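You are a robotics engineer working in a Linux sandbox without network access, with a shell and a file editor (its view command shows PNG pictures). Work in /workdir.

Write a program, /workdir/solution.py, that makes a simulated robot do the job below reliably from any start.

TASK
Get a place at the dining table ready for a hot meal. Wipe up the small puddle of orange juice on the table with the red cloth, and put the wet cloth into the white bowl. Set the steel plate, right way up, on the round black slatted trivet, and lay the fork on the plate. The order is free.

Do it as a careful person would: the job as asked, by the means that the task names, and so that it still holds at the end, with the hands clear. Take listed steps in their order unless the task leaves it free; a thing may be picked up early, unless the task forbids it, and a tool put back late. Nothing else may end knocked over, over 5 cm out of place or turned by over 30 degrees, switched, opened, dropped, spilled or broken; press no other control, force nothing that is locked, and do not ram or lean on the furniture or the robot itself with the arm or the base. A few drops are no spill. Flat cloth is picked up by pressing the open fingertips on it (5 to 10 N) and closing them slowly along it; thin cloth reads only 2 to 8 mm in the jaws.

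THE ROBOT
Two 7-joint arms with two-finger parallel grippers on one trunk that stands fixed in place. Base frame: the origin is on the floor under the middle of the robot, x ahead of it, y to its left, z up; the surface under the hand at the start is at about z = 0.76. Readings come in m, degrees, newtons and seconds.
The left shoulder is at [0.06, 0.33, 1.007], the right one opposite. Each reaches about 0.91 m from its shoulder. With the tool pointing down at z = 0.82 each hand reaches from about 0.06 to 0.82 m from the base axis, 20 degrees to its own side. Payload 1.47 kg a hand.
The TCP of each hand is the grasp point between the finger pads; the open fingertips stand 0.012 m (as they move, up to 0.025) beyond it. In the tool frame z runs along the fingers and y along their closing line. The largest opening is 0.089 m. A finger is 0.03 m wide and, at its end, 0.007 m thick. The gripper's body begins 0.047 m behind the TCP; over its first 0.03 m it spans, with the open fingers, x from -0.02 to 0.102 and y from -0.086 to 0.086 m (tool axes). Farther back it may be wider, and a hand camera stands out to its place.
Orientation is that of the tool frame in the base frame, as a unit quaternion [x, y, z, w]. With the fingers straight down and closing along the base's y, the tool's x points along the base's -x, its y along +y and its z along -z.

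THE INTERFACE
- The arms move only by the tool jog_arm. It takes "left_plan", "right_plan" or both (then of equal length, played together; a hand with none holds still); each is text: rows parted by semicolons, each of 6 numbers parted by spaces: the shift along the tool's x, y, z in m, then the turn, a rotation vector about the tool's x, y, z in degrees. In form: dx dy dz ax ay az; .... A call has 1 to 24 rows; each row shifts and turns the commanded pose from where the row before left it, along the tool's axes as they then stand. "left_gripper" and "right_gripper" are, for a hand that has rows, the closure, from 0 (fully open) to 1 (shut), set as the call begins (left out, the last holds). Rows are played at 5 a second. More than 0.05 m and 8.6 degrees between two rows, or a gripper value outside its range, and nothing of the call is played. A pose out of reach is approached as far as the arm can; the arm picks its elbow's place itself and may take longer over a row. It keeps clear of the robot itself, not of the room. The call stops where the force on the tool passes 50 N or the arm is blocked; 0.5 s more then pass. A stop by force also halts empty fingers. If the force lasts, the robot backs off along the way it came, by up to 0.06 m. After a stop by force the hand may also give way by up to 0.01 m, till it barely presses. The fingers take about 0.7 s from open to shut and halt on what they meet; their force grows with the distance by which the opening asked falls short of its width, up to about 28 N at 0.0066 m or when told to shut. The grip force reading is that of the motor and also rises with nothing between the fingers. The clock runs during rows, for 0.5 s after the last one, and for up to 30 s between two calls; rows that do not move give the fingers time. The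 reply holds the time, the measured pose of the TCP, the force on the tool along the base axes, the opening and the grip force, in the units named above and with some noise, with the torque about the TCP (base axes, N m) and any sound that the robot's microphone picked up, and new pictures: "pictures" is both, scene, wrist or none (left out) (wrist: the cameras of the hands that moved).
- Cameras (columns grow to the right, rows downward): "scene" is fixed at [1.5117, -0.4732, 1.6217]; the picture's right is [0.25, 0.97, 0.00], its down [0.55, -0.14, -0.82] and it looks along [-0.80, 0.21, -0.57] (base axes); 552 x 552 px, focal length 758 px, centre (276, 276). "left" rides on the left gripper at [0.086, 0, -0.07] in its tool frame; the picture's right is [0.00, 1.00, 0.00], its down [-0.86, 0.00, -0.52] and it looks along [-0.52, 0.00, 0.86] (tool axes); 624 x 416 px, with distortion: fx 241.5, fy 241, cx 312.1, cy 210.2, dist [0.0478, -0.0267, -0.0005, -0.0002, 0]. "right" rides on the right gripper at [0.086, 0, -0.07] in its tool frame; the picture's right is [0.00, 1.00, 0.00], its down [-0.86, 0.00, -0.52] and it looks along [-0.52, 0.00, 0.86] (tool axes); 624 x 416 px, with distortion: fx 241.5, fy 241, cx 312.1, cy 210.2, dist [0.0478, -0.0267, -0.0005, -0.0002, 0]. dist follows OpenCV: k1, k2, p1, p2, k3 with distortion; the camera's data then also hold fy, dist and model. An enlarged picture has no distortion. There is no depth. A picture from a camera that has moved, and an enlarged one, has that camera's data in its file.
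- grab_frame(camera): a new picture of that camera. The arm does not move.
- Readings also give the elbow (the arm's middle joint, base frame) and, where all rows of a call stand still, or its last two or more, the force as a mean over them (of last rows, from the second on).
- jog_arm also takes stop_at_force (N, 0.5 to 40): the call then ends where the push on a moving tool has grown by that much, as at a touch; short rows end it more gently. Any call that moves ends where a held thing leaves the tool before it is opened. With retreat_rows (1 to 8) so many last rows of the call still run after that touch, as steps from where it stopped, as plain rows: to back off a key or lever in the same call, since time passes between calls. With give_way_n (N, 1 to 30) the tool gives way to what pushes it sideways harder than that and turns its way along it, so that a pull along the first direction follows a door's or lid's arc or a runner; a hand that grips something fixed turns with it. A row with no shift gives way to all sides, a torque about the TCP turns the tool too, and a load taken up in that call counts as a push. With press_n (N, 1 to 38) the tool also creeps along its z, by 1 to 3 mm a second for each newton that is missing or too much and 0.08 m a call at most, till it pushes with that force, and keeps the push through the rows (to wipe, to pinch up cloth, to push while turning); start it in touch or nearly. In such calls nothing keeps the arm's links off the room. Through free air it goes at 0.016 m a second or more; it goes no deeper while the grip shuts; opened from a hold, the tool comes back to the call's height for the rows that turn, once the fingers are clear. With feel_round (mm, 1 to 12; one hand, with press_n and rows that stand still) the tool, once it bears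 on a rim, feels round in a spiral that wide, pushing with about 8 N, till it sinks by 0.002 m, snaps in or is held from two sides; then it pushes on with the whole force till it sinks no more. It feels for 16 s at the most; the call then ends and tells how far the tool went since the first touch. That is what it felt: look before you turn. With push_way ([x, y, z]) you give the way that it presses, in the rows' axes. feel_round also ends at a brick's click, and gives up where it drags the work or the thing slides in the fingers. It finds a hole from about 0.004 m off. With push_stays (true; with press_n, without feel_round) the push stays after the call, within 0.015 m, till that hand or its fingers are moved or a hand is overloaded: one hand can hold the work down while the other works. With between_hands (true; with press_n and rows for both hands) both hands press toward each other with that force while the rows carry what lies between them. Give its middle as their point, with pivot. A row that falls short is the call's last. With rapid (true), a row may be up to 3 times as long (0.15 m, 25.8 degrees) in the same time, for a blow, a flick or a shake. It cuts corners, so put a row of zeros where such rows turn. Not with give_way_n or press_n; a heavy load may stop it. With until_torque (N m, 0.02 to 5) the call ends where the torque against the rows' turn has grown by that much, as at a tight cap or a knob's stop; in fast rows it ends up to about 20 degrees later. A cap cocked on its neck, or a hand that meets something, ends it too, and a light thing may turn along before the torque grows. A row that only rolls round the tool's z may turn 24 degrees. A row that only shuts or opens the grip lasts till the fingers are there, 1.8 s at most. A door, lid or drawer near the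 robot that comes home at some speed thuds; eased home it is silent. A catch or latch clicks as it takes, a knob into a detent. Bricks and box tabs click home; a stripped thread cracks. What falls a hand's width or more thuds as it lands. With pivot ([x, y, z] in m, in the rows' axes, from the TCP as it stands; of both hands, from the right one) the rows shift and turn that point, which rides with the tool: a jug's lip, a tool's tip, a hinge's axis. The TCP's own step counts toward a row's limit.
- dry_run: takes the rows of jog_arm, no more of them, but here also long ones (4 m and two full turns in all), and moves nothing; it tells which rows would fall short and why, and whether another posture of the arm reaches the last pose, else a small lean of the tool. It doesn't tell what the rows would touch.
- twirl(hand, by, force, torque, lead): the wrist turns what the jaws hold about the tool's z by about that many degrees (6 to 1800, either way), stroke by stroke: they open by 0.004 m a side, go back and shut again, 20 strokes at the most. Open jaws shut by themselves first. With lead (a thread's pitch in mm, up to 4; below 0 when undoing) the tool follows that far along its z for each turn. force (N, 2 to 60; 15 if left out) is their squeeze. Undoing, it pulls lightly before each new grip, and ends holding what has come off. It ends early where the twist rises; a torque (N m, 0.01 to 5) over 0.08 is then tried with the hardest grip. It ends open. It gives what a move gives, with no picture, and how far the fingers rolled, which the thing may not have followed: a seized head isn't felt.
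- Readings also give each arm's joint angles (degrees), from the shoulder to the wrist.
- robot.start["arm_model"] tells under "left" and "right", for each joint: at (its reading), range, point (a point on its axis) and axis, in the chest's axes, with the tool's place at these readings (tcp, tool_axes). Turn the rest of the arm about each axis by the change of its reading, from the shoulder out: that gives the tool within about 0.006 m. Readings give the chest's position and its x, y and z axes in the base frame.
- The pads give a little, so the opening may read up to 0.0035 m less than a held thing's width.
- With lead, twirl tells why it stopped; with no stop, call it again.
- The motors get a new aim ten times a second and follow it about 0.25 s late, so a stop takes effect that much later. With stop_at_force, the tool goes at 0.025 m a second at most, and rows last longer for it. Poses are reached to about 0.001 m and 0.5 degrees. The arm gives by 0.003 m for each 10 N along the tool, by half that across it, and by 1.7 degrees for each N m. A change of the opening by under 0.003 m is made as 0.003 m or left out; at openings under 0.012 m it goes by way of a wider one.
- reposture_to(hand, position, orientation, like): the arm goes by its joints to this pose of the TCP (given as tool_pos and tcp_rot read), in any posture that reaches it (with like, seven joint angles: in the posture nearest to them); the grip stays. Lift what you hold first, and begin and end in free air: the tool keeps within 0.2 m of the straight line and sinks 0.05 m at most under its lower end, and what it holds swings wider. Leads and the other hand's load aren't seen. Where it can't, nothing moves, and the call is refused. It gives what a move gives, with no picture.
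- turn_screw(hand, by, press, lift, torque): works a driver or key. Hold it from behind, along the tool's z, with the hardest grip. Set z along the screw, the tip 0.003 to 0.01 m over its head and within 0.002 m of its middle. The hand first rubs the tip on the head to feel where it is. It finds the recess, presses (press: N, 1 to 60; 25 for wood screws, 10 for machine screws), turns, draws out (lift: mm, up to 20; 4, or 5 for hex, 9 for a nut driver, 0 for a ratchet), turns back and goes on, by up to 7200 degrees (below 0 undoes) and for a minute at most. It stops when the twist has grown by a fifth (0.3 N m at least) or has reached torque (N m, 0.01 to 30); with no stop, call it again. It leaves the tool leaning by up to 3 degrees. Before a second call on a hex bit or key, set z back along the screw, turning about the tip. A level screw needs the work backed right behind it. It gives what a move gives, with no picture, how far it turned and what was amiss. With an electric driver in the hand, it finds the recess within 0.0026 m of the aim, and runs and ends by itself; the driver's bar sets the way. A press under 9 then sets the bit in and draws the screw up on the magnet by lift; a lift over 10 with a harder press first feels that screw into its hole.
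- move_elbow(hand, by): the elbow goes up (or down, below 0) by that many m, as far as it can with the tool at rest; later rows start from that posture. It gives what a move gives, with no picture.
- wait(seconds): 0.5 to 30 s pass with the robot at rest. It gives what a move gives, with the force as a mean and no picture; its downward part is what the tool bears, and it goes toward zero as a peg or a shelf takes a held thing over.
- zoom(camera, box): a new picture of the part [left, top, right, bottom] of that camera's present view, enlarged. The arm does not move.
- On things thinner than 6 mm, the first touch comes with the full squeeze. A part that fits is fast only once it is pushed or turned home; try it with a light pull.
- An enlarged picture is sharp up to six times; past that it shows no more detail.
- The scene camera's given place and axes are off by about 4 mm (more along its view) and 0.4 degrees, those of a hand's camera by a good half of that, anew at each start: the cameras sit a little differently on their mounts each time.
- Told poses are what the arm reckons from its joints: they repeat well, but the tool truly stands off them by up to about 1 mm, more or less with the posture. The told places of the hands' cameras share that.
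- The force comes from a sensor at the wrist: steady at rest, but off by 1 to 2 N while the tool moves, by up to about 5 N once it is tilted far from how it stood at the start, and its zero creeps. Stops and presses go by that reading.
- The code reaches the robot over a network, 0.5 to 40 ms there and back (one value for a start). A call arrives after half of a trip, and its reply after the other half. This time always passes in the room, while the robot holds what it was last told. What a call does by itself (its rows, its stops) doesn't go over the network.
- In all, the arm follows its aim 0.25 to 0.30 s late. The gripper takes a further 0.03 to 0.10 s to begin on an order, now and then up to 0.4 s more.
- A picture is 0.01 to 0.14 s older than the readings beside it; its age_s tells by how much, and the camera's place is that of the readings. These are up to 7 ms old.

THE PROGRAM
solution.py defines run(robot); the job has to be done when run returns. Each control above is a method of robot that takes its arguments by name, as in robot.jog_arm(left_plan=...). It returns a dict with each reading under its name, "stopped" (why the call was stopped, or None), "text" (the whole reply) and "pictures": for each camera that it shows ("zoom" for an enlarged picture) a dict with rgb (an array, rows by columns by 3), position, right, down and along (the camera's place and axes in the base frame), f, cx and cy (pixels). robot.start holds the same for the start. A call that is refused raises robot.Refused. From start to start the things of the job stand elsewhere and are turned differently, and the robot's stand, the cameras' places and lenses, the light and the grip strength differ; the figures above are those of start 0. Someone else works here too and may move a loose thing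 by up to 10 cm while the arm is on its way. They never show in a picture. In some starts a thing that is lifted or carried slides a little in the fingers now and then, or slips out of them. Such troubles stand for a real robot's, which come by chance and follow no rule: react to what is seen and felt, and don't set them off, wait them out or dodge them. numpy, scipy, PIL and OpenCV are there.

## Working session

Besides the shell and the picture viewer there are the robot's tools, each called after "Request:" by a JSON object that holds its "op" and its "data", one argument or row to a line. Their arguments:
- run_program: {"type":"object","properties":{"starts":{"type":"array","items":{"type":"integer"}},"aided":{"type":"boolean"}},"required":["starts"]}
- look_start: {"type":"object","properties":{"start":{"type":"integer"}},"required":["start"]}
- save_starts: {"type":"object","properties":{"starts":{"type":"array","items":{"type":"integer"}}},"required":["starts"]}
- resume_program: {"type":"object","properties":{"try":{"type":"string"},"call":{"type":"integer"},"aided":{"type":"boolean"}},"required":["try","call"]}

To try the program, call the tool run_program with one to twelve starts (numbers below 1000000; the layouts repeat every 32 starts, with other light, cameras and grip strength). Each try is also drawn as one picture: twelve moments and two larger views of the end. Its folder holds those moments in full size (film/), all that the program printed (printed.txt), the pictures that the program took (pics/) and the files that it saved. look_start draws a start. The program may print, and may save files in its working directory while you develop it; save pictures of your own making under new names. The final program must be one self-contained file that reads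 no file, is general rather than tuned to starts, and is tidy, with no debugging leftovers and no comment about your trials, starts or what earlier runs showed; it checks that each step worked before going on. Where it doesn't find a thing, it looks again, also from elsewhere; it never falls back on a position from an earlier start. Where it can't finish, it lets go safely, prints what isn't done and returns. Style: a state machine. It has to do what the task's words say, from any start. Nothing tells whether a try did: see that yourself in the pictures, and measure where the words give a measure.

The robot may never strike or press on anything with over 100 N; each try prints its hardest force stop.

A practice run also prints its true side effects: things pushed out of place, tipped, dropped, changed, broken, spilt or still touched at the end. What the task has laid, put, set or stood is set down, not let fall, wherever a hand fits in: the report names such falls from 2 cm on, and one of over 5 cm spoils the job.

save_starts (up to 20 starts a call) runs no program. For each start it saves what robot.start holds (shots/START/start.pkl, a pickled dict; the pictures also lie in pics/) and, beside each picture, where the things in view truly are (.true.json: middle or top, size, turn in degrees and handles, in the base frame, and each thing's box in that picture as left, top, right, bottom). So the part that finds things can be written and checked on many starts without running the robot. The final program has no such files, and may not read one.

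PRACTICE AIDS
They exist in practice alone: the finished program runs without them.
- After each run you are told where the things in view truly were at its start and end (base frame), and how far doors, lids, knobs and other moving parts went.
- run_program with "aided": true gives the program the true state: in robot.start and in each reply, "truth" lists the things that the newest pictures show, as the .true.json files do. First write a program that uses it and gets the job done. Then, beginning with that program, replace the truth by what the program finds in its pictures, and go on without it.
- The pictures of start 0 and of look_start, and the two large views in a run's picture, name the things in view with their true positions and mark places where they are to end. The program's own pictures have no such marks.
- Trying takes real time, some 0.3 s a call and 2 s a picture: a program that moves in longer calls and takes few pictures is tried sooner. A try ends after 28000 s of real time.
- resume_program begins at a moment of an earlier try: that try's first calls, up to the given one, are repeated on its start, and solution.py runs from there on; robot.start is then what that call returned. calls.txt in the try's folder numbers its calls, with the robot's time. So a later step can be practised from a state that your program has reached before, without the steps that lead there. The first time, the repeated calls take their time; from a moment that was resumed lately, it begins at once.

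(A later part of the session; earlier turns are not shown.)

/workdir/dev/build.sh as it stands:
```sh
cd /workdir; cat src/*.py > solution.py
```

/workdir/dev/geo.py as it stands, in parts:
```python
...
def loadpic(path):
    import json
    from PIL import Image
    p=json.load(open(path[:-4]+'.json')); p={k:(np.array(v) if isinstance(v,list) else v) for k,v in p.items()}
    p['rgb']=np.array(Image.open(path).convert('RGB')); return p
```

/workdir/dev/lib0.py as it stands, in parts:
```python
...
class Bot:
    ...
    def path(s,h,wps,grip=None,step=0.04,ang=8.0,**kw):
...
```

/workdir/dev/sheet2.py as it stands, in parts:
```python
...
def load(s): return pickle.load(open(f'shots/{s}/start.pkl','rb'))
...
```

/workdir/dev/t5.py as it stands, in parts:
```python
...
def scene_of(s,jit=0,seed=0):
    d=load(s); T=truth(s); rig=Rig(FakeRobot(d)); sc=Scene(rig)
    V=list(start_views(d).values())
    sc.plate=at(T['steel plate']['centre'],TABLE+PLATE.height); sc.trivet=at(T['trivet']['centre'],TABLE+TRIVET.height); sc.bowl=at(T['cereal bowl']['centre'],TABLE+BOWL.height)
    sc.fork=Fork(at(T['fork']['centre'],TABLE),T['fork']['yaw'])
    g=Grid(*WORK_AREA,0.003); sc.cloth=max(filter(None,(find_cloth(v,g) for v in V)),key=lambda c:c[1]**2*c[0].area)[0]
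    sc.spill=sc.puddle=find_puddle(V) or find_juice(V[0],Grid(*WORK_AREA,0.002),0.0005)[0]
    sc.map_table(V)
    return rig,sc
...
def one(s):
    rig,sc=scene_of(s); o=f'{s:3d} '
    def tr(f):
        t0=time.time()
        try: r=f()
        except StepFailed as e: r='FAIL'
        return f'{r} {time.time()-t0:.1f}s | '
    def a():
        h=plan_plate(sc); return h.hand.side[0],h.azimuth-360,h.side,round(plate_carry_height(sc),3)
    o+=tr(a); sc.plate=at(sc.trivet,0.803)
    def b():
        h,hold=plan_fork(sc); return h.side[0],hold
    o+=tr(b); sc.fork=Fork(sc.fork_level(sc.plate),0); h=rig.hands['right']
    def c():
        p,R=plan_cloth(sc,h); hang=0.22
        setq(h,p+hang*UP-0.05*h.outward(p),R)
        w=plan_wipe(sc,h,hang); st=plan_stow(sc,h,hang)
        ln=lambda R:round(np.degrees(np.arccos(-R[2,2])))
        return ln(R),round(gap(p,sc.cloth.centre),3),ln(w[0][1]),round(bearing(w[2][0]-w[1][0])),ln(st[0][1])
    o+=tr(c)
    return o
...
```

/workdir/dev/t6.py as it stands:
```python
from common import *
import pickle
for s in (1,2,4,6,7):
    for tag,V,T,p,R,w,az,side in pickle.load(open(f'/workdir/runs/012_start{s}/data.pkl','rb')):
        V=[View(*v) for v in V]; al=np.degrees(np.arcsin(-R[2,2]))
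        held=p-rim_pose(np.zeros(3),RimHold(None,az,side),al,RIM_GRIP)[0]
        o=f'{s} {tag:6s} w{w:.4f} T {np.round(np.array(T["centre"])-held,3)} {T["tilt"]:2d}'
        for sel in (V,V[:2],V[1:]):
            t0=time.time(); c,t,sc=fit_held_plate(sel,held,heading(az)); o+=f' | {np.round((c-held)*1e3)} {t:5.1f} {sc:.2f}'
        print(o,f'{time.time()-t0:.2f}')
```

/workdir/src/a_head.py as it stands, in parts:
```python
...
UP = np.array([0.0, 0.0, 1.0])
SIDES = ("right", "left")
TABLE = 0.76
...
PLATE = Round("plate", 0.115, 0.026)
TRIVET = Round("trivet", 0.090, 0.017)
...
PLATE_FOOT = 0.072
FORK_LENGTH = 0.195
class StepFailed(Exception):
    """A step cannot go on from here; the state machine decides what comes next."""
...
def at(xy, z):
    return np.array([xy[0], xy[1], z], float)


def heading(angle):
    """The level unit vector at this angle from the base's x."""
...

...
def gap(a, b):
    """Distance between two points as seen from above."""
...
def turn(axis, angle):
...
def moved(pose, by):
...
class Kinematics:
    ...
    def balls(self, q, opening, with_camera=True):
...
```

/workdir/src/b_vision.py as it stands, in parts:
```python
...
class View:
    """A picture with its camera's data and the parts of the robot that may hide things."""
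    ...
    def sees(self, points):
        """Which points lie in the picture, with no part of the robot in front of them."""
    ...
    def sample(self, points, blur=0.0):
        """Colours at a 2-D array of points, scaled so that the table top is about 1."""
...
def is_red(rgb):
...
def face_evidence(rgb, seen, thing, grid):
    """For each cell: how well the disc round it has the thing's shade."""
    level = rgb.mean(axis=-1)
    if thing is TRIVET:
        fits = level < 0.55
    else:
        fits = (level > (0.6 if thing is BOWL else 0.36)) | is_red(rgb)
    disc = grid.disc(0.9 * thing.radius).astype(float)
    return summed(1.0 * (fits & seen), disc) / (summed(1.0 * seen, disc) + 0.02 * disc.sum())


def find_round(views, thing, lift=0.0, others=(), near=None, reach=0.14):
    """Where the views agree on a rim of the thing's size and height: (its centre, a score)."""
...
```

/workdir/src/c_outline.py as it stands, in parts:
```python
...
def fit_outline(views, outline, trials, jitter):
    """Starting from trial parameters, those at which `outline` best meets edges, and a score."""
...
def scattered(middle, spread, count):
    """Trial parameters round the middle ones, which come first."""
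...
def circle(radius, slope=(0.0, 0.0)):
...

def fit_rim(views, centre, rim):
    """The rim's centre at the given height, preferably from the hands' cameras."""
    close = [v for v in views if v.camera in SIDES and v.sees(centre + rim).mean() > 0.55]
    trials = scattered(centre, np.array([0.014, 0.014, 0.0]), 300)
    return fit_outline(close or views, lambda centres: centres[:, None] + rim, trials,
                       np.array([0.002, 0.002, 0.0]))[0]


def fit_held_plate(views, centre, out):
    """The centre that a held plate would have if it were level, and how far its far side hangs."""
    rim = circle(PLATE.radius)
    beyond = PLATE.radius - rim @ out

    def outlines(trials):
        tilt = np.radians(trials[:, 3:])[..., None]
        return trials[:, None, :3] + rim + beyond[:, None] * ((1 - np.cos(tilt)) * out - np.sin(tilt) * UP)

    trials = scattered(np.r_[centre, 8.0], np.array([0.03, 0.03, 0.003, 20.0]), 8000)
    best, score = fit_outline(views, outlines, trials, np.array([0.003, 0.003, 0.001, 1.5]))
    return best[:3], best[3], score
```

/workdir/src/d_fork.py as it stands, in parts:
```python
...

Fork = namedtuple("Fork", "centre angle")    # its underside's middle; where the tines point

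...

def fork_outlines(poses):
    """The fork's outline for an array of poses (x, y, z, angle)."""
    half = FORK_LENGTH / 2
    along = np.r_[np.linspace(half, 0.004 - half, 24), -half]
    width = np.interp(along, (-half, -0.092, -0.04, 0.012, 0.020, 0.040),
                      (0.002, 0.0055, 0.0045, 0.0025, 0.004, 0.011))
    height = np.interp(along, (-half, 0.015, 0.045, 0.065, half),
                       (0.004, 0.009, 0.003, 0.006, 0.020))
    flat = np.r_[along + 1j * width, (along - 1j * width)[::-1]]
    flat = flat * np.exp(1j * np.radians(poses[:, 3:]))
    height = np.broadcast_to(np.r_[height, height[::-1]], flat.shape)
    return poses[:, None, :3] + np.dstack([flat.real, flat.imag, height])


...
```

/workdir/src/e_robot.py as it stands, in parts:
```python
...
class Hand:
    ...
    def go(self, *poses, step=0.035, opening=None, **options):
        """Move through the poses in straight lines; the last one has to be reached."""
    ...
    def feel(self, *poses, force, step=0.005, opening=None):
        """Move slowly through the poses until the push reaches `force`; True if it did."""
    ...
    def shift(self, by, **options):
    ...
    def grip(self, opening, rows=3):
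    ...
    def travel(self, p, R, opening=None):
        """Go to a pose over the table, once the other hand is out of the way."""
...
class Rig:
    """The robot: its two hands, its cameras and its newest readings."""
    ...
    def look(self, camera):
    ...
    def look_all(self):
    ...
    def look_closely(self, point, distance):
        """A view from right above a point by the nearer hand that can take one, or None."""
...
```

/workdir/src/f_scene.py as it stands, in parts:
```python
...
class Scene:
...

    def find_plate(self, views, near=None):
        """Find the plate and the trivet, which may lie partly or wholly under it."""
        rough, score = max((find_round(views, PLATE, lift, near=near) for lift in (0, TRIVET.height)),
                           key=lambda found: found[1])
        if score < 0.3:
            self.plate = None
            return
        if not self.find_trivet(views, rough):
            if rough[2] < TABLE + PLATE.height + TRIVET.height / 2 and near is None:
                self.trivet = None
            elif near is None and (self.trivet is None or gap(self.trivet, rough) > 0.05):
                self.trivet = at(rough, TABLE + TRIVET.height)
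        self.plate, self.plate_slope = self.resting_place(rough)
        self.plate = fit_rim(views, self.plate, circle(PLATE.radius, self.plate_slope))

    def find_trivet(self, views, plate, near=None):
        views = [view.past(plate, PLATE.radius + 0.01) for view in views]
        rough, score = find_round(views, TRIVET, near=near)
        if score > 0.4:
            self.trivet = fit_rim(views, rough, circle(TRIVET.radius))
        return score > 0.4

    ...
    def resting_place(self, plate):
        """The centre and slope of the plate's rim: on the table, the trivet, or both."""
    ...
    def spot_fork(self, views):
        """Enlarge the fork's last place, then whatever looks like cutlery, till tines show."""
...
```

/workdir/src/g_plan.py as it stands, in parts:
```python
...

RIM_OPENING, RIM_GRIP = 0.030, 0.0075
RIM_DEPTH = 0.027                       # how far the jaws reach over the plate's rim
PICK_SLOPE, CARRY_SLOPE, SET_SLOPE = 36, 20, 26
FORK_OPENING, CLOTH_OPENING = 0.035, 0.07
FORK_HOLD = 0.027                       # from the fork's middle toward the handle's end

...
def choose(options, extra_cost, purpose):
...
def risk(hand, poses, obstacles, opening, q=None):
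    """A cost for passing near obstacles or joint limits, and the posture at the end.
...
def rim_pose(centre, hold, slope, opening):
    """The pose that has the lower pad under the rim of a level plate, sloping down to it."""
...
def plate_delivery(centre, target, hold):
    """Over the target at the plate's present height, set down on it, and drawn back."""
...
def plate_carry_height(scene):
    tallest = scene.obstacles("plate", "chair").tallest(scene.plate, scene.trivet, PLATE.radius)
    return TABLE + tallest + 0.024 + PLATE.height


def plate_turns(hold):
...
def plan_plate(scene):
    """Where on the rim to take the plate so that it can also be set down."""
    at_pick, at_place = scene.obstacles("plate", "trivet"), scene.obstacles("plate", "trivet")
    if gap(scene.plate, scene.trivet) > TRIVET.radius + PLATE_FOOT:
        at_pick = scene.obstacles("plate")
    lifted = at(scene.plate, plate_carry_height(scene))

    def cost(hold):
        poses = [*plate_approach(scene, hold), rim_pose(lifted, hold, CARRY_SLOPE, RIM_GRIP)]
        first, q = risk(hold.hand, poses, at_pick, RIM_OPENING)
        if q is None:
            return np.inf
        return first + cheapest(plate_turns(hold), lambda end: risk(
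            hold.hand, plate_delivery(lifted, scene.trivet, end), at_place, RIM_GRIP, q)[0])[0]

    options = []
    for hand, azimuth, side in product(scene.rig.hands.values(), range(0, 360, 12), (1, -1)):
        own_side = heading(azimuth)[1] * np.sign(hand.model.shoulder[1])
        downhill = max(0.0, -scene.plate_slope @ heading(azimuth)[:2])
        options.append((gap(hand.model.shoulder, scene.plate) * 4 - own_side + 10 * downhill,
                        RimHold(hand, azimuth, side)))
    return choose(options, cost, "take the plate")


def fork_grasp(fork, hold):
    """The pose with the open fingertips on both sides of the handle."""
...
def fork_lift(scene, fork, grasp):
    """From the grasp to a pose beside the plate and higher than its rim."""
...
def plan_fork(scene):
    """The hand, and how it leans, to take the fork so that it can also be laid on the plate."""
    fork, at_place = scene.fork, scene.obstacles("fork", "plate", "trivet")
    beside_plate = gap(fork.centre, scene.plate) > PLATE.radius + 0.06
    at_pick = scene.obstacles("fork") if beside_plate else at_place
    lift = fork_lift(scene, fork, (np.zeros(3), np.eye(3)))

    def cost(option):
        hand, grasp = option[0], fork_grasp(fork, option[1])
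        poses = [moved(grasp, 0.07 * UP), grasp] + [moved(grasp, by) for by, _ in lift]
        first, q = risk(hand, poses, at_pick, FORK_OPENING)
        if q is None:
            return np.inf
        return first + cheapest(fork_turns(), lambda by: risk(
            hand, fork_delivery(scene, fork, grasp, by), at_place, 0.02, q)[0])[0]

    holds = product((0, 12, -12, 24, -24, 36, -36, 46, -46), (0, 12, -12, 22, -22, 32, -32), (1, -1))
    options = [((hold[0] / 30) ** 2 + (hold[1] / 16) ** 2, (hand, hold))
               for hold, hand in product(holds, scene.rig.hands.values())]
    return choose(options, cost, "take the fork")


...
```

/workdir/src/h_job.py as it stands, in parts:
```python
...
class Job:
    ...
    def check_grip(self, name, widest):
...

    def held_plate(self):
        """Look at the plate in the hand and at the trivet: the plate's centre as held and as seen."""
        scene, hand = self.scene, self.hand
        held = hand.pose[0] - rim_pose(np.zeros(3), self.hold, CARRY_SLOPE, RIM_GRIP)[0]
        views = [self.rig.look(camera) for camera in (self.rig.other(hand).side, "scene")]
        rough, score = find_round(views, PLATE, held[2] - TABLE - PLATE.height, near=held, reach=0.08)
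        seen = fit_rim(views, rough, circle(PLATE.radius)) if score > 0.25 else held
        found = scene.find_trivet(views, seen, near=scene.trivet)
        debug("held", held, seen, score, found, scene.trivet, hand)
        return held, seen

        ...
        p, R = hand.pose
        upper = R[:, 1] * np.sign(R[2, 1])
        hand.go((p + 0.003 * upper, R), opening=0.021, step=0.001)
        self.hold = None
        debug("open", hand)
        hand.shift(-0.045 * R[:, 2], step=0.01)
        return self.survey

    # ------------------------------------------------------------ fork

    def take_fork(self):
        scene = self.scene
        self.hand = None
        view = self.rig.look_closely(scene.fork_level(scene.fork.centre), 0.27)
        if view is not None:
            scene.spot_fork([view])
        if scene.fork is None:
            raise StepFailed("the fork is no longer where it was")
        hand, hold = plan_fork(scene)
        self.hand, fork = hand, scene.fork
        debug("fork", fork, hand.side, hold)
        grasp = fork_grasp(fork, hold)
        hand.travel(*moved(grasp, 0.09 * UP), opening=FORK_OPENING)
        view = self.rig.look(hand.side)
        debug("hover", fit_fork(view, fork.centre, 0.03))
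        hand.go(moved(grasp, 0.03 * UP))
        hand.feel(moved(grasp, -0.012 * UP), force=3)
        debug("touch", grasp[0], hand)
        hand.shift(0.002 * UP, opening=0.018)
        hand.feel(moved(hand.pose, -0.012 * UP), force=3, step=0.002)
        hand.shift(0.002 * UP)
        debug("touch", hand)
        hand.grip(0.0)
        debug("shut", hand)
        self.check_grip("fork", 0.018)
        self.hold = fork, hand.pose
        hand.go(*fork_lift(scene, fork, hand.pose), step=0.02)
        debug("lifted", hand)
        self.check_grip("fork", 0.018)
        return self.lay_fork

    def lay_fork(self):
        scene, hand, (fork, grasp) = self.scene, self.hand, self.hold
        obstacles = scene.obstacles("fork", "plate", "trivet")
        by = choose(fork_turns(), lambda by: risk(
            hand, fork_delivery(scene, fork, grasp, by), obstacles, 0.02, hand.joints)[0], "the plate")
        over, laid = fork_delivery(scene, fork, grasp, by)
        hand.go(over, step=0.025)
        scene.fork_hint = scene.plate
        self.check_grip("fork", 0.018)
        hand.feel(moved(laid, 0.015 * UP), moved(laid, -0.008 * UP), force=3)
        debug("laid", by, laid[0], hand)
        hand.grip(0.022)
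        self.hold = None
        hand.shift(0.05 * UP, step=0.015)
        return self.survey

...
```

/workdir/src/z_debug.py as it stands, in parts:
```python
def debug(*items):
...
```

```bash
cd /workdir && python - <<'E'
def sub(path,pairs):
    s=open(path).read()
    for a,b in pairs:
        assert a in s,(path,a)
        s=s.replace(a,b)
    open(path,'w').write(s)
def between(path,a,b,new):
    s=open(path).read(); i=s.index(a); j=s.index(b,i) if b else len(s)
    open(path,'w').write(s[:i]+new+s[j:])
sub('src/b_vision.py',[("        fits = level < 0.55\n","        fits = (level < 0.55) & ~is_red(rgb)\n")])
between('src/c_outline.py','def fit_rim','def fit_held_plate','''def fit_rim(views, centre, rim, rise=0.0):
    """The rim's centre, within `rise` of the given height; the hands' cameras are preferred."""
    close = [v for v in views if v.camera in SIDES and v.sees(centre + rim).mean() > 0.55]
    spread = np.array([0.014, 0.014, rise])
    return fit_outline(close if len(close) > (rise > 0) else views,
                       lambda centres: centres[:, None] + rim,
                       scattered(centre, spread, 2000), spread / 7)[0]


''')
between('src/d_fork.py','def fork_outlines',None,'''def fork_points(poses, along, across):
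    """Points of the fork's face, for an array of poses (x, y, z, angle, roll)."""
    half = FORK_LENGTH / 2
    bend = np.interp(along, (-half, 0.015, 0.045, 0.065, half), (-0.004, 0.001, -0.005, -0.002, 0.012))
    section = (across + 1j * bend) * np.exp(1j * np.radians(poses[:, 4:]))
    flat = (along + 1j * section.real) * np.exp(1j * np.radians(poses[:, 3:4]))
    return poses[:, None, :3] + np.dstack([flat.real, flat.imag, 0.008 + section.imag])


def fork_outlines(poses):
    half = FORK_LENGTH / 2
    along = np.r_[np.linspace(half, 0.004 - half, 24), -half]
    width = np.interp(along, (-half, -0.092, -0.04, 0.012, 0.020, 0.040),
                      (0.002, 0.0055, 0.0045, 0.0025, 0.004, 0.011))
    return fork_points(poses, np.r_[along, along[::-1]], np.r_[width, -width[::-1]])


def tine_evidence(view, pose):
    """How clearly evenly spaced tines show where a fork in this pose would have them."""
    along, across = np.meshgrid(np.arange(0.03, 0.12, 0.0005), np.arange(-0.035, 0.035, 0.0005))
    points = fork_points(pose[None], along.ravel(), across.ravel()).reshape(*along.shape, 3)
    level = np.log(view.sample(points).mean(axis=-1) + 0.1)
    level = ndimage.gaussian_filter(level, (1.2, 1.5)) - ndimage.gaussian_filter(level, (5, 1.5))
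    level /= np.sqrt(ndimage.uniform_filter(level ** 2, (14, 1)) + 0.03 ** 2)
    best = 0.0
    for pitch in (13, 14, 15):
        a, b, c = level[:-2 * pitch], level[pitch:-pitch], level[2 * pitch:]
        alike = np.minimum(ndimage.uniform_filter(a * b, (2 * pitch, 1)),
                           ndimage.uniform_filter(a * c, (2 * pitch, 1)))
        best = max(best, ndimage.uniform_filter1d(alike.max(axis=0), 40).max())
    return float(best)


def refit_fork(view, pose):
    """The best fitting pose near the given one, and its score."""
    jitter = np.array([0.002, 0.002, 0.0, 1.0, 0.0])
    return fit_outline([view], fork_outlines, scattered(pose, 10 * jitter, 4000), jitter)


def fork_fits(view, near, reach, roll):
    trials = scattered(np.r_[near, 0.0, roll], np.array([reach, reach, 0.0, 180.0, 0.0]), 30000)
    rough, _ = fit_outline([view], fork_outlines, trials, np.array([0.004, 0.004, 0.0, 2.0, 0.0]))
    return max((refit_fork(view, rough + (0, 0, 0, flip, 0)) for flip in (0, 180)), key=lambda fit: fit[1])


def fit_fork(view, near, reach):
    """The fork within `reach` of a point in a close view, told by its tines; or None."""
    for roll in (0, 95, -95):
        pose, score = fork_fits(view, near, reach, roll)
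        tines = tine_evidence(view, pose)
        debug("fit", view.camera, pose, score, tines)
        if score > 0.3 and tines > 0.45:
            return Fork(pose[:3], *pose[3:])
    return None
''')
sub('src/d_fork.py',[('Fork = namedtuple("Fork", "centre angle")    # its underside\'s middle; where the tines point','# The point under its middle, where its tines point, and how far it is rolled onto its side.\nFork = namedtuple("Fork", "centre angle roll")')])
between('src/f_scene.py','    def find_plate','    def find_trivet','''    def find_plate(self, views, near=None):
        """Find the plate and the trivet, which may lie partly or wholly under it."""
        rough, score = max((find_round(views, PLATE, lift, near=near) for lift in (0, TRIVET.height)),
                           key=lambda found: found[1])
        if score < 0.3:
            self.plate = None
            return
        halfway = TABLE + PLATE.height + TRIVET.height / 2
        rough = fit_rim(views, at(rough, halfway), circle(PLATE.radius), rise=0.016)
        debug("rough plate", rough, score)
        if not self.find_trivet(views, rough) and near is None:
            if rough[2] < halfway:
                self.trivet = None
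            elif self.trivet is None or gap(self.trivet, rough) > 0.05:
                self.trivet = at(rough, TABLE + TRIVET.height)
        self.plate, self.plate_slope = self.resting_place(rough)
        self.plate = fit_rim(views, self.plate, circle(PLATE.radius, self.plate_slope))

''')
sub('src/f_scene.py',[("        if score > 0.4:\n            self.trivet","        debug('rough trivet', rough, score)\n        if score > 0.4:\n            self.trivet")])
sub('src/g_plan.py',[("RIM_OPENING, RIM_GRIP = 0.030, 0.0075","RIM_OPENING, RIM_GRIP = 0.030, 0.004"),
 ("= 36, 20, 26","= 36, 11, 23"),("FORK_HOLD = 0.027 ","FORK_HOLD = 0.008 "),("tallest + 0.024 +","tallest + 0.033 +"),
 ("options = [((hold[0] / 30) ** 2 + (hold[1] / 16) ** 2, (hand, hold))","options = [((hold[0] / 30) ** 2 + (hold[1] / 12) ** 4, (hand, hold))"),
 ("(0, 12, -12, 22, -22, 32, -32)","(0, 7, -7, 13, -13, 20, -20, 30, -30)")])
between('src/h_job.py','    def held_plate','    # ------------------------------------------------------------ fork','''    def watch_plate(self):
        """Look at the held plate and the trivet: the plate's centre, its slip, and its droop."""
        scene, hand, hold = self.scene, self.hand, self.hold
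        self.check_grip("plate", 0.016)
        centre = hand.pose[0] - rim_pose(np.zeros(3), hold, CARRY_SLOPE, RIM_GRIP)[0]
        views = self.rig.look_all()
        seen, tilt, score = fit_held_plate(views, centre, heading(hold.azimuth))
        if score < 0.3:
            raise StepFailed("the plate does not sit in the grip as it should")
        found = scene.find_trivet(views, seen, near=scene.trivet)
        debug("held", centre, seen, tilt, score, found, scene.trivet, hand)
        droop = (PLATE.radius + PLATE_FOOT) * np.sin(np.radians(tilt))
        return centre, at(seen - centre, 0.0), droop

    def set_plate(self):
        """Carry the plate over in short legs, looking before each, and set it down."""
        scene, hand = self.scene, self.hand
        for _ in range(6):
            centre, slip, droop = self.watch_plate()
            scene.plate = at(centre + slip, TABLE + PLATE.height)
            centre[2] = plate_carry_height(scene) + max(0.0, droop - 0.02)
            obstacles, start = scene.obstacles("plate", "trivet"), self.hold

            def delivery(hold, target=scene.trivet):
                return plate_delivery(centre, target - turn(UP, hold.azimuth - start.azimuth) @ slip, hold)

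            end = choose(plate_turns(start), lambda hold: risk(
                hand, delivery(hold), obstacles, RIM_GRIP, hand.joints)[0], "the trivet")
            distance = gap(scene.plate, scene.trivet)
            part = 1 - 0.2 / distance if distance > 0.26 else 1.0
            self.hold = start._replace(azimuth=start.azimuth + part * (end.azimuth - start.azimuth))
            hand.go(rim_pose(centre, start, CARRY_SLOPE, RIM_GRIP),
                    delivery(self.hold, scene.plate + part * (scene.trivet - scene.plate))[0], step=0.02)
            if distance < 0.02:
                break
        self.check_grip("plate", 0.016)
        hand.feel(delivery(end)[1], force=12)
        debug("down", delivery(end)[1][0], hand)
        p, R = hand.pose
        upper = R[:, 1] * np.sign(R[2, 1])
        hand.go((p + 0.003 * upper, R), opening=0.021, step=0.001)
        self.hold = None
        debug("open", hand)
        hand.shift(-0.045 * R[:, 2], step=0.01)
        return self.survey

''')
between('src/h_job.py','    def take_fork','    def lay_fork','''    def take_fork(self):
        scene = self.scene
        view = self.rig.look_closely(scene.fork.centre, 0.27)
        if view is not None:
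            scene.spot_fork([view])
        if scene.fork is None:
            raise StepFailed("the fork is no longer where it was")
        hand, hold = plan_fork(scene)
        self.hand, fork = hand, scene.fork
        debug("fork", fork, hand.side, hold)
        hand.travel(*moved(fork_grasp(fork, hold), 0.07 * UP), opening=FORK_OPENING)
        pose, score = refit_fork(self.rig.look(hand.side), np.r_[fork])
        debug("hover", pose, score)
        if score < 0.3 or gap(pose, fork.centre) > 0.02:
            raise StepFailed("the fork is no longer where it was")
        grasp = fork_grasp(fork, hold)
        hand.go(moved(grasp, 0.025 * UP))
        hand.feel(moved(grasp, -0.012 * UP), force=3)
        debug("touch", grasp[0], hand)
        hand.shift(0.002 * UP, opening=0.018)
        hand.feel(moved(hand.pose, -0.012 * UP), force=3, step=0.002)
        hand.shift(0.002 * UP)
        hand.grip(0.0)
        debug("shut", hand)
        self.check_grip("fork", 0.018)
        self.hold = fork, hand.pose
        hand.go(*fork_lift(scene, fork, hand.pose), step=0.02)
        debug("lifted", hand)
        self.check_grip("fork", 0.018)
        return self.lay_fork

''')
sub('src/h_job.py',[("moved(laid, -0.008 * UP), force=3","moved(laid, -0.02 * UP), force=3"),("np.r_[fork]","np.hstack(fork)")])
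s=open('src/z_debug.py').read()
s+='''

import pickle
_BALLS=[]
_view=Rig.view
def _logged_view(self,picture,camera):
    v=_view(self,picture,camera); _BALLS.append((camera,v.balls)); pickle.dump(_BALLS,open('balls.pkl','wb')); return v
Rig.view=_logged_view
'''
open('src/z_debug.py','w').write(s)
sub('dev/t5.py',[("T['fork']['yaw'])","T['fork']['yaw'],0)"),("sc.plate),0)","sc.plate),0,0)"),("round(plate_carry_height(sc),3)","round(float(plate_carry_height(sc)),3)"),("Pool(4)","Pool(2)")])
E
cat >> dev/common.py <<'E'
def run_views(d):
    import pickle
    fs=[f for f in sorted(glob.glob(d+'/pics/*.png'),key=lambda f:int(os.path.basename(f).split('_')[0])) if not os.path.basename(f).startswith('000')]
    B=pickle.load(open(d+'/balls.pkl','rb')) if os.path.exists(d+'/balls.pkl') else [('right',np.zeros((0,4)))]*len(fs)
    return {int(os.path.basename(f).split('_')[0]):(lambda f=f,b=b:View(loadpic(f),*b)) for f,b in zip(fs,B)}
E
grep -n "def loadpic" -A8 dev/geo.py; OMP_NUM_THREADS=1 python dev/t5.py | cut -d'|' -f1,2 | paste - -
```

```text
16:def loadpic(path):
17-    import json
18-    from PIL import Image
19-    p=json.load(open(path[:-4]+'.json')); p={k:(np.array(v) if isinstance(v,list) else v) for k,v in p.items()}
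20-    p['rgb']=np.array(Image.open(path).convert('RGB')); return p
  0 ('r', -48, 1, 0.836) 1.5s | ('r', (0, 0, -1)) 0.1s 	  1 ('r', -84, 1, 0.836) 0.2s | ('l', (0, -7, -1)) 1.9s 
  2 ('r', -96, 1, 0.836) 0.4s | ('l', (12, 7, 1)) 1.6s 	  3 ('r', -84, 1, 0.836) 0.1s | ('l', (0, -7, 1)) 0.6s 
  4 ('r', -84, 1, 0.836) 0.2s | ('l', (-12, 0, -1)) 1.7s 	  5 ('l', -180, 1, 0.836) 3.2s | ('r', (0, 0, -1)) 0.2s 
  6 ('r', -84, 1, 0.836) 0.1s | ('l', (0, -7, 1)) 1.3s 	  7 ('r', -84, 1, 0.841) 0.2s | ('l', (12, 0, 1)) 0.6s 
  8 ('r', -84, 1, 0.836) 0.1s | ('l', (0, -7, 1)) 0.5s 	  9 ('r', -84, 1, 0.836) 0.1s | ('l', (-12, -7, 1)) 0.9s 
 10 ('r', -72, -1, 0.841) 0.2s | ('l', (-12, 0, -1)) 1.4s 	 11 ('r', -84, 1, 0.879) 0.2s | ('l', (-12, 0, -1)) 1.5s 
 12 ('r', -84, 1, 0.836) 0.1s | ('l', (-12, 7, 1)) 1.8s 	 13 ('r', -72, -1, 0.841) 0.2s | ('l', (-12, 0, -1)) 1.8s 
 14 ('r', -84, 1, 0.879) 0.2s | ('l', (12, 0, -1)) 1.0s 	 15 ('r', -84, 1, 0.836) 0.2s | ('r', (0, 0, 1)) 0.2s 
 16 ('r', -24, -1, 0.836) 2.0s | ('r', (0, 0, -1)) 0.1s 	 17 ('r', -84, 1, 0.836) 0.2s | ('l', (24, 0, -1)) 1.2s 
 18 ('r', -48, 1, 0.879) 2.1s | ('r', (0, 0, 1)) 0.0s 	 19 ('r', -84, 1, 0.836) 0.1s | ('l', (0, 7, -1)) 1.8s 
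 20 ('r', -84, 1, 0.879) 0.2s | ('r', (0, 0, 1)) 0.0s 	 21 ('r', -36, 1, 0.836) 3.3s | ('r', (0, 0, 1)) 0.0s 
 22 ('r', -84, 1, 0.836) 0.1s | ('l', (-12, -7, 1)) 1.0s 	 23 ('r', -84, 1, 0.836) 0.2s | ('l', (0, -7, 1)) 0.8s 
 24 ('r', -84, 1, 0.836) 0.1s | ('r', (0, 0, 1)) 0.0s 	 25 ('r', -84, 1, 0.836) 0.2s | ('l', (0, 7, 1)) 0.3s 
 26 ('r', -84, 1, 0.836) 0.1s | ('r', (0, 0, 1)) 0.0s 	 27 ('r', -72, -1, 0.836) 0.3s | ('l', (0, -7, 1)) 1.1s 
 28 ('r', -24, 1, 0.836) 0.8s | ('r', (0, 0, -1)) 0.1s 	 29 ('r', -84, 1, 0.836) 0.1s | ('l', (0, 0, -1)) 0.9s 
 30 ('r', -348, -1, 0.836) 3.2s | ('r', (0, 0, 1)) 0.0s 	 31 ('r', -84, 1, 0.836) 0.2s | ('l', (24, 7, 1)) 2.8s 
```

```bash
cd /workdir && sed -i 's/gap(hand.model.shoulder, scene.plate) \* 4 - own_side/15 * gap(hand.model.shoulder, scene.plate) - own_side/' src/g_plan.py && sh dev/build.sh && cat > dev/log.sh <<'E'
# usage: log.sh run-prefix [grep pattern] [width]
for d in /workdir/runs/$1*; do echo "== $(basename $d)"; grep -E "${2:-.}" $d/printed.txt | sed -E 's/ +/ /g; s/np.float64//g; s/array//g; s/the commanded pose.*//' | cut -c1-${3:-200}; done
E
```

```text
(no output)
```

Request:
{"op": "run_program", "data": {
  "starts": [1,5,10]
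}}

```text
start 1: the program ran to its end; ended at 227 s after 185 calls; force stops 0; side effects: none; picture: runs/015_start1/film.png
truly, at the start (base frame, m): red cloth middle [0.908, -0.151, 0.773], its own corners [[0.857, -0.02, 0.763], [0.831, -0.169, 0.766], [0.851, -0.242, 0.783], [0.966, -0.049, 0.781]], 51% lying open; cereal bowl middle [0.65, -0.29, 0.794], turned -90.0 degrees; steel plate middle [0.405, -0.147, 0.774], turned 127.0 degrees; trivet middle [0.37, 0.17, 0.769], turned -90.0 degrees; fork middle [0.653, 0.099, 0.771], turned 170.0 degrees
truly, at the end (base frame, m): red cloth middle [0.648, -0.296, 0.802], its own corners [[0.616, -0.246, 0.798], [0.588, -0.288, 0.818], [0.606, -0.296, 0.79], [0.648, -0.268, 0.773]], 19% lying open; cereal bowl middle [0.65, -0.29, 0.794], turned -90.0 degrees; steel plate middle [0.368, 0.172, 0.792], turned 125.0 degrees; trivet middle [0.37, 0.17, 0.769], turned -90.0 degrees; fork middle [0.388, 0.178, 0.801], turned -161.0 degrees
ry False in False
 134.1 s  take_cloth
   . cloth [ 0.895 -0.132] (array([ 0.904, -0.141]), 0.028044, 1.0)
   . touch [ 0.864 -0.147  0.782] [ 0.866 -0.145  0.793] w0.0704 F[0.1 0.1 2.5] g0.7 m27
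   . shut [ 0.865 -0.147  0.795] w0.0479 F[-0.4 -0.3  2.8] g0.5 m28
   . shut [ 0.865 -0.147  0.797] w0.0289 F[ 0.5 -0.3  3.7] g0.5 m28
   . shut [ 0.865 -0.146  0.797] w0.0156 F[ 0.8 -0.5  3.8] g3.6 m28
   . shut [ 0.865 -0.147  0.797] w0.0095 F[ 0.9 -0.4  3.6] g24.1 m28
   . lifted 0.2044 [ 0.816 -0.156  0.996] w0.0095 F[ 1.1  0.3 -0.8] g23.7 m45
 152.1 s  wipe
   . touch [ 0.756 -0.044  0.792] [ 0.757 -0.044  0.805] w0.0095 F[0.3 0.5 1.9] g22.4 m43
   . wiped [ 0.754 -0.043  0.801] w0.0095 F[-1.3 -0.3  4.9] g23.0 m44
   . dry True [ 0.708 -0.021] 0.0031
 169.0 s  stow_cloth
   . bowl [ 0.649 -0.289  0.827]
   . down [ 0.649 -0.289  0.821] [ 0.649 -0.289  0.826] w0.0092 F[ 0.4 -0.1  2.1] g22.7 m68
 178.7 s  survey
   . rough plate [0.363 0.169 0.801] 0.6405
   . rough trivet [0.363 0.136 0.777] 0.4073
   . fit right [   0.378    0.177    0.786 -151.978    0.   ] 0.4757 0.6433
   . plate [0.363 0.17  0.803] trivet [0.371 0.125 0.777] bowl [ 0.649 -0.289  0.827] fork (array([0.378, 0.177, 0.786]), -152) cloth (array([ 0.629, -0.331]), 0.0137) puddle (array([ 0.708, -0.021]), 0.00315) dry True in True
 187.8 s  take_plate
   . hold left (84, -1)
   . rough plate [0.365 0.167 0.805] 0.5932
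   . rough trivet [0.381 0.208 0.777] 0.4961
   . plate [0.361 0.166 0.803] [0.381 0.206 0.777]
   . astride [0.372 0.268 0.812] w0.0299 F[-0.2  0.7 -0.1] g0.2 m35
   . shut [0.372 0.267 0.808] w0.0150 F[0.7 0.1 2.7] g15.4 m36
   . lifted [0.373 0.279 0.84 ] w0.0071 F[ 0.4  0.5 -2.2] g22.9 m46
 207.1 s  set_plate
   . rough trivet [0.366 0.173 0.777] 0.6329
   . held [0.361 0.167 0.841] [0.364 0.18  0.835] -5.3582 0.5683 True [0.367 0.178 0.777] [0.373 0.279 0.84 ] w0.0071 F[ 0.4  0.5 -2.2] g22.9 m46
   . down [0.376 0.277 0.802] [0.376 0.277 0.805] w0.0088 F[0.5 1.8 5. ] g25.1 m44
   . open [0.375 0.275 0.805] w0.0207 F[0.2 0.4 0.2] g0.0 m42
 213.4 s  survey
   . rough plate [0.363 0.174 0.802] 0.6245
   . rough trivet [0.36  0.142 0.777] 0.4275
   . fit right [   0.383    0.183    0.786 -152.971    0.   ] 0.5079 0.7007
   . plate [0.363 0.174 0.803] trivet [0.35  0.146 0.777] bowl [ 0.649 -0.289  0.827] fork (array([0.383, 0.183, 0.786]), -153) cloth (array([ 0.629, -0.331]), 0.0137) puddle (array([ 0.708, -0.021]), 0.00315) dry True in True
 222.7 s  finish
The place is ready.

start 5: the program ran to its end; ended at 200 s after 134 calls; force stops 0; side effects: none; picture: runs/015_start5/film.png
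truly, at the start (base frame, m): red cloth middle [0.677, -0.536, 0.773], its own corners [[0.733, -0.408, 0.763], [0.609, -0.495, 0.766], [0.572, -0.561, 0.783], [0.79, -0.505, 0.781]], 51% lying open; cereal bowl middle [0.396, -0.452, 0.794], turned -135.0 degrees; steel plate middle [0.347, -0.12, 0.774], turned -135.0 degrees; trivet middle [0.523, 0.071, 0.769], turned -135.0 degrees; fork middle [0.526, -0.16, 0.771], turned -139.0 degrees; spoon middle [0.531, -0.708, 0.768], turned 45.0 degrees
truly, at the end (base frame, m): red cloth middle [0.394, -0.437, 0.803], its own corners [[0.374, -0.41, 0.784], [0.365, -0.427, 0.778], [0.341, -0.454, 0.804], [0.409, -0.386, 0.821]], 19% lying open; cereal bowl middle [0.396, -0.451, 0.794], turned -135.0 degrees; steel plate middle [0.522, 0.074, 0.792], turned -131.0 degrees; trivet middle [0.523, 0.071, 0.769], turned -135.0 degrees; fork middle [0.525, 0.08, 0.805], turned -139.0 degrees
51  0.851] w0.0088 F[-0.2  0.2 -0.6] g27.9 m63
  70.8 s  lay_fork
   . laid 0 [0.533 0.086 0.814] [0.532 0.086 0.822] w0.0088 F[0.  0.5 0.9] g27.9 m68
  78.5 s  survey
   . rough plate [0.52  0.074 0.806] 0.6645
   . rough trivet [0.555 0.088 0.777] 0.4062
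   . fit right [   0.518    0.083    0.786 -137.097    0.   ] 0.5009 0.6888
   . plate [0.52  0.076 0.803] trivet [0.553 0.083 0.777] bowl [ 0.395 -0.451  0.827] fork (array([0.518, 0.083, 0.786]), -137) cloth (array([ 0.687, -0.518]), 0.0295) puddle (array([ 0.626, -0.299]), 0.00304) dry False in False
  83.9 s  take_cloth
   . cloth [ 0.687 -0.518] (array([ 0.684, -0.523]), 0.027324, 0.9994959677419355)
   . touch [ 0.685 -0.525  0.778] [ 0.686 -0.525  0.79 ] w0.0703 F[-0.2  0.2  2.5] g0.5 m48
   . shut [ 0.685 -0.525  0.794] w0.0481 F[-0.1 -0.8  3.5] g1.0 m48
   . shut [ 0.686 -0.526  0.795] w0.0275 F[-0.7 -0.5  4.4] g0.8 m47
   . shut [ 0.686 -0.526  0.795] w0.0132 F[-0.8 -0.9  5.2] g1.7 m48
   . shut [ 0.686 -0.525  0.795] w0.0067 F[ 0.2 -0.7  4.6] g7.9 m48
   . lifted 0.1815 [ 0.638 -0.51   0.973] w0.0063 F[ 0.2  0.4 -0.3] g7.6 m51
 107.5 s  wipe
   . touch [ 0.679 -0.296  0.791] [ 0.68  -0.296  0.81 ] w0.0057 F[0.1 0.5 1.5] g5.4 m72
   . wiped [ 0.678 -0.297  0.806] w0.0057 F[-1.5  0.5  3.9] g5.3 m73
   . dry False [ 0.626 -0.299] 0.0030
   . touch [ 0.679 -0.296  0.791] [ 0.68  -0.295  0.81 ] w0.0057 F[-0.1  0.5  2.3] g5.0 m72
   . wiped [ 0.677 -0.297  0.806] w0.0057 F[-1.8  0.3  4.1] g4.8 m73
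   . dry False [ 0.626 -0.299] 0.0030
   . touch [ 0.679 -0.296  0.791] [ 0.68  -0.296  0.811] w0.0057 F[0.4 0.5 1.7] g4.8 m73
   . wiped [ 0.678 -0.297  0.8  ] w0.0061 F[-1.3 -0.1  3.8] g5.6 m73
   . dry False [ 0.626 -0.299] 0.0030
   . touch [ 0.679 -0.296  0.791] [ 0.68  -0.296  0.803] w0.0057 F[0.2 0.  2. ] g4.7 m72
   . wiped [ 0.677 -0.297  0.8  ] w0.0057 F[-1.7  0.1  3.6] g4.5 m73
   . dry False [ 0.626 -0.299] 0.0030
 177.7 s  stow_cloth
   . bowl [ 0.397 -0.447  0.827]
   . down [ 0.397 -0.447  0.821] [ 0.398 -0.447  0.822] w0.0057 F[-0.1  0.8  0.7] g5.5 m30
 187.0 s  survey
   . rough plate [0.52  0.075 0.806] 0.6616
   . rough trivet [0.555 0.088 0.777] 0.4062
   . fit right [   0.518    0.083    0.786 -136.917    0.   ] 0.4766 0.6450
   . plate [0.52  0.076 0.803] trivet [0.553 0.083 0.777] bowl [ 0.395 -0.452  0.827] fork (array([0.518, 0.083, 0.786]), -137) cloth (array([ 0.353, -0.508]), 0.0088) puddle (array([ 0.626, -0.299]), 0.00304) dry True in True
 196.1 s  finish
The place is ready.

start 10: the program ran to its end; ended at 168 s after 133 calls; force stops 0; side effects: none; picture: runs/015_start10/film.png
truly, at the start (base frame, m): red cloth middle [0.908, -0.101, 0.773], its own corners [[0.857, 0.03, 0.763], [0.831, -0.119, 0.766], [0.851, -0.193, 0.783], [0.966, 0.001, 0.781]], 51% lying open; cereal bowl middle [0.65, -0.24, 0.794], turned -90.0 degrees; steel plate middle [0.431, -0.149, 0.774], turned 36.0 degrees; trivet middle [0.37, 0.22, 0.769], turned -90.0 degrees; fork middle [0.57, 0.152, 0.771], turned -165.0 degrees
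truly, at the end (base frame, m): red cloth middle [0.652, -0.241, 0.801], its own corners [[0.602, -0.235, 0.799], [0.595, -0.245, 0.821], [0.608, -0.297, 0.836], [0.657, -0.222, 0.772]], 18% lying open; cereal bowl middle [0.65, -0.24, 0.794], turned -90.0 degrees; steel plate middle [0.366, 0.214, 0.792], turned 35.0 degrees; trivet middle [0.37, 0.22, 0.769], turned -90.0 degrees; fork middle [0.385, 0.217, 0.801], turned -164.0 degrees
] fork (array([0.566, 0.153, 0.76 ]), -166) cloth (array([ 0.9  , -0.089]), 0.0286) puddle (array([0.707, 0.028]), 0.00299) dry False in False
  76.5 s  take_fork
   . fit left [   0.569    0.15     0.76  -164.483    0.   ] 0.6236 0.7474
   . fork Fork(centre=array([0.569, 0.15 , 0.76 ]), angle=np.float64(-164.48321419951512), roll=np.float64(0.0)) left (-12, 0, -1)
   . hover [   0.568    0.149    0.76  -163.487    0.   ] 0.5861
   . touch [0.581 0.154 0.786] [0.581 0.153 0.787] w0.0348 F[-0.2  0.5  0.5] g0.1 m68
   . shut [0.582 0.154 0.79 ] w0.0084 F[0.1 0.  0.1] g27.4 m68
   . lifted [0.6   0.148 0.852] w0.0084 F[-0.1  0.1 -0.7] g27.7 m59
  97.3 s  lay_fork
   . laid 0 [0.386 0.218 0.818] [0.386 0.218 0.823] w0.0084 F[-0.2  0.3  0.9] g28.2 m30
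 104.8 s  survey
   . rough plate [0.364 0.211 0.805] 0.6622
   . rough trivet [0.357 0.184 0.777] 0.2946
   . fit right [   0.375    0.218    0.786 -155.637    0.   ] 0.4869 0.7677
   . plate [0.365 0.212 0.803] trivet [0.364 0.211 0.777] bowl [ 0.644 -0.239  0.827] fork (array([0.375, 0.218, 0.786]), -156) cloth (array([ 0.9  , -0.089]), 0.0286) puddle (array([0.706, 0.029]), 0.00299) dry False in False
 110.4 s  take_cloth
   . cloth [ 0.9   -0.089] (array([ 0.9 , -0.09]), 0.027126, 1.0)
   . touch [ 0.86  -0.103  0.782] [ 0.86  -0.103  0.789] w0.0699 F[-1.6  0.5  1.2] g0.4 m24
   . shut [ 0.86  -0.104  0.792] w0.0497 F[-1.5  0.4  2. ] g0.6 m24
   . shut [ 0.86  -0.103  0.793] w0.0281 F[-2.   0.2  3.5] g0.8 m24
   . shut [ 0.861 -0.103  0.793] w0.0173 F[-2.1  0.3  3.5] g9.4 m24
   . shut [ 0.86  -0.103  0.794] w0.0132 F[-1.3  0.4  2.9] g27.5 m24
   . lifted 0.2072 [ 0.811 -0.116  0.998] w0.0127 F[-1.8  0.6  0.4] g27.4 m43
 129.2 s  wipe
   . touch [ 0.73  -0.032  0.792] [ 0.731 -0.032  0.804] w0.0124 F[-1.   0.6  1.8] g26.4 m51
   . wiped [ 0.728 -0.03   0.801] w0.0124 F[-1.6  1.   4. ] g26.3 m52
   . dry True [0.706 0.029] 0.0030
 145.6 s  stow_cloth
   . bowl [ 0.648 -0.237  0.827]
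   . down [ 0.648 -0.237  0.821] [ 0.648 -0.238  0.824] w0.0124 F[-0.1  0.   2.8] g25.8 m67
 154.7 s  survey
   . rough plate [0.364 0.211 0.805] 0.6733
   . rough trivet [0.36  0.181 0.777] 0.3583
   . fit right [   0.375    0.219    0.786 -156.155    0.   ] 0.4909 0.6681
   . plate [0.364 0.212 0.803] trivet [0.364 0.211 0.777] bowl [ 0.645 -0.238  0.827] fork (array([0.375, 0.219, 0.786]), -156) cloth (array([ 0.629, -0.287]), 0.0128) puddle (array([0.706, 0.029]), 0.00299) dry True in True
 164.1 s  finish
The place is ready.
```

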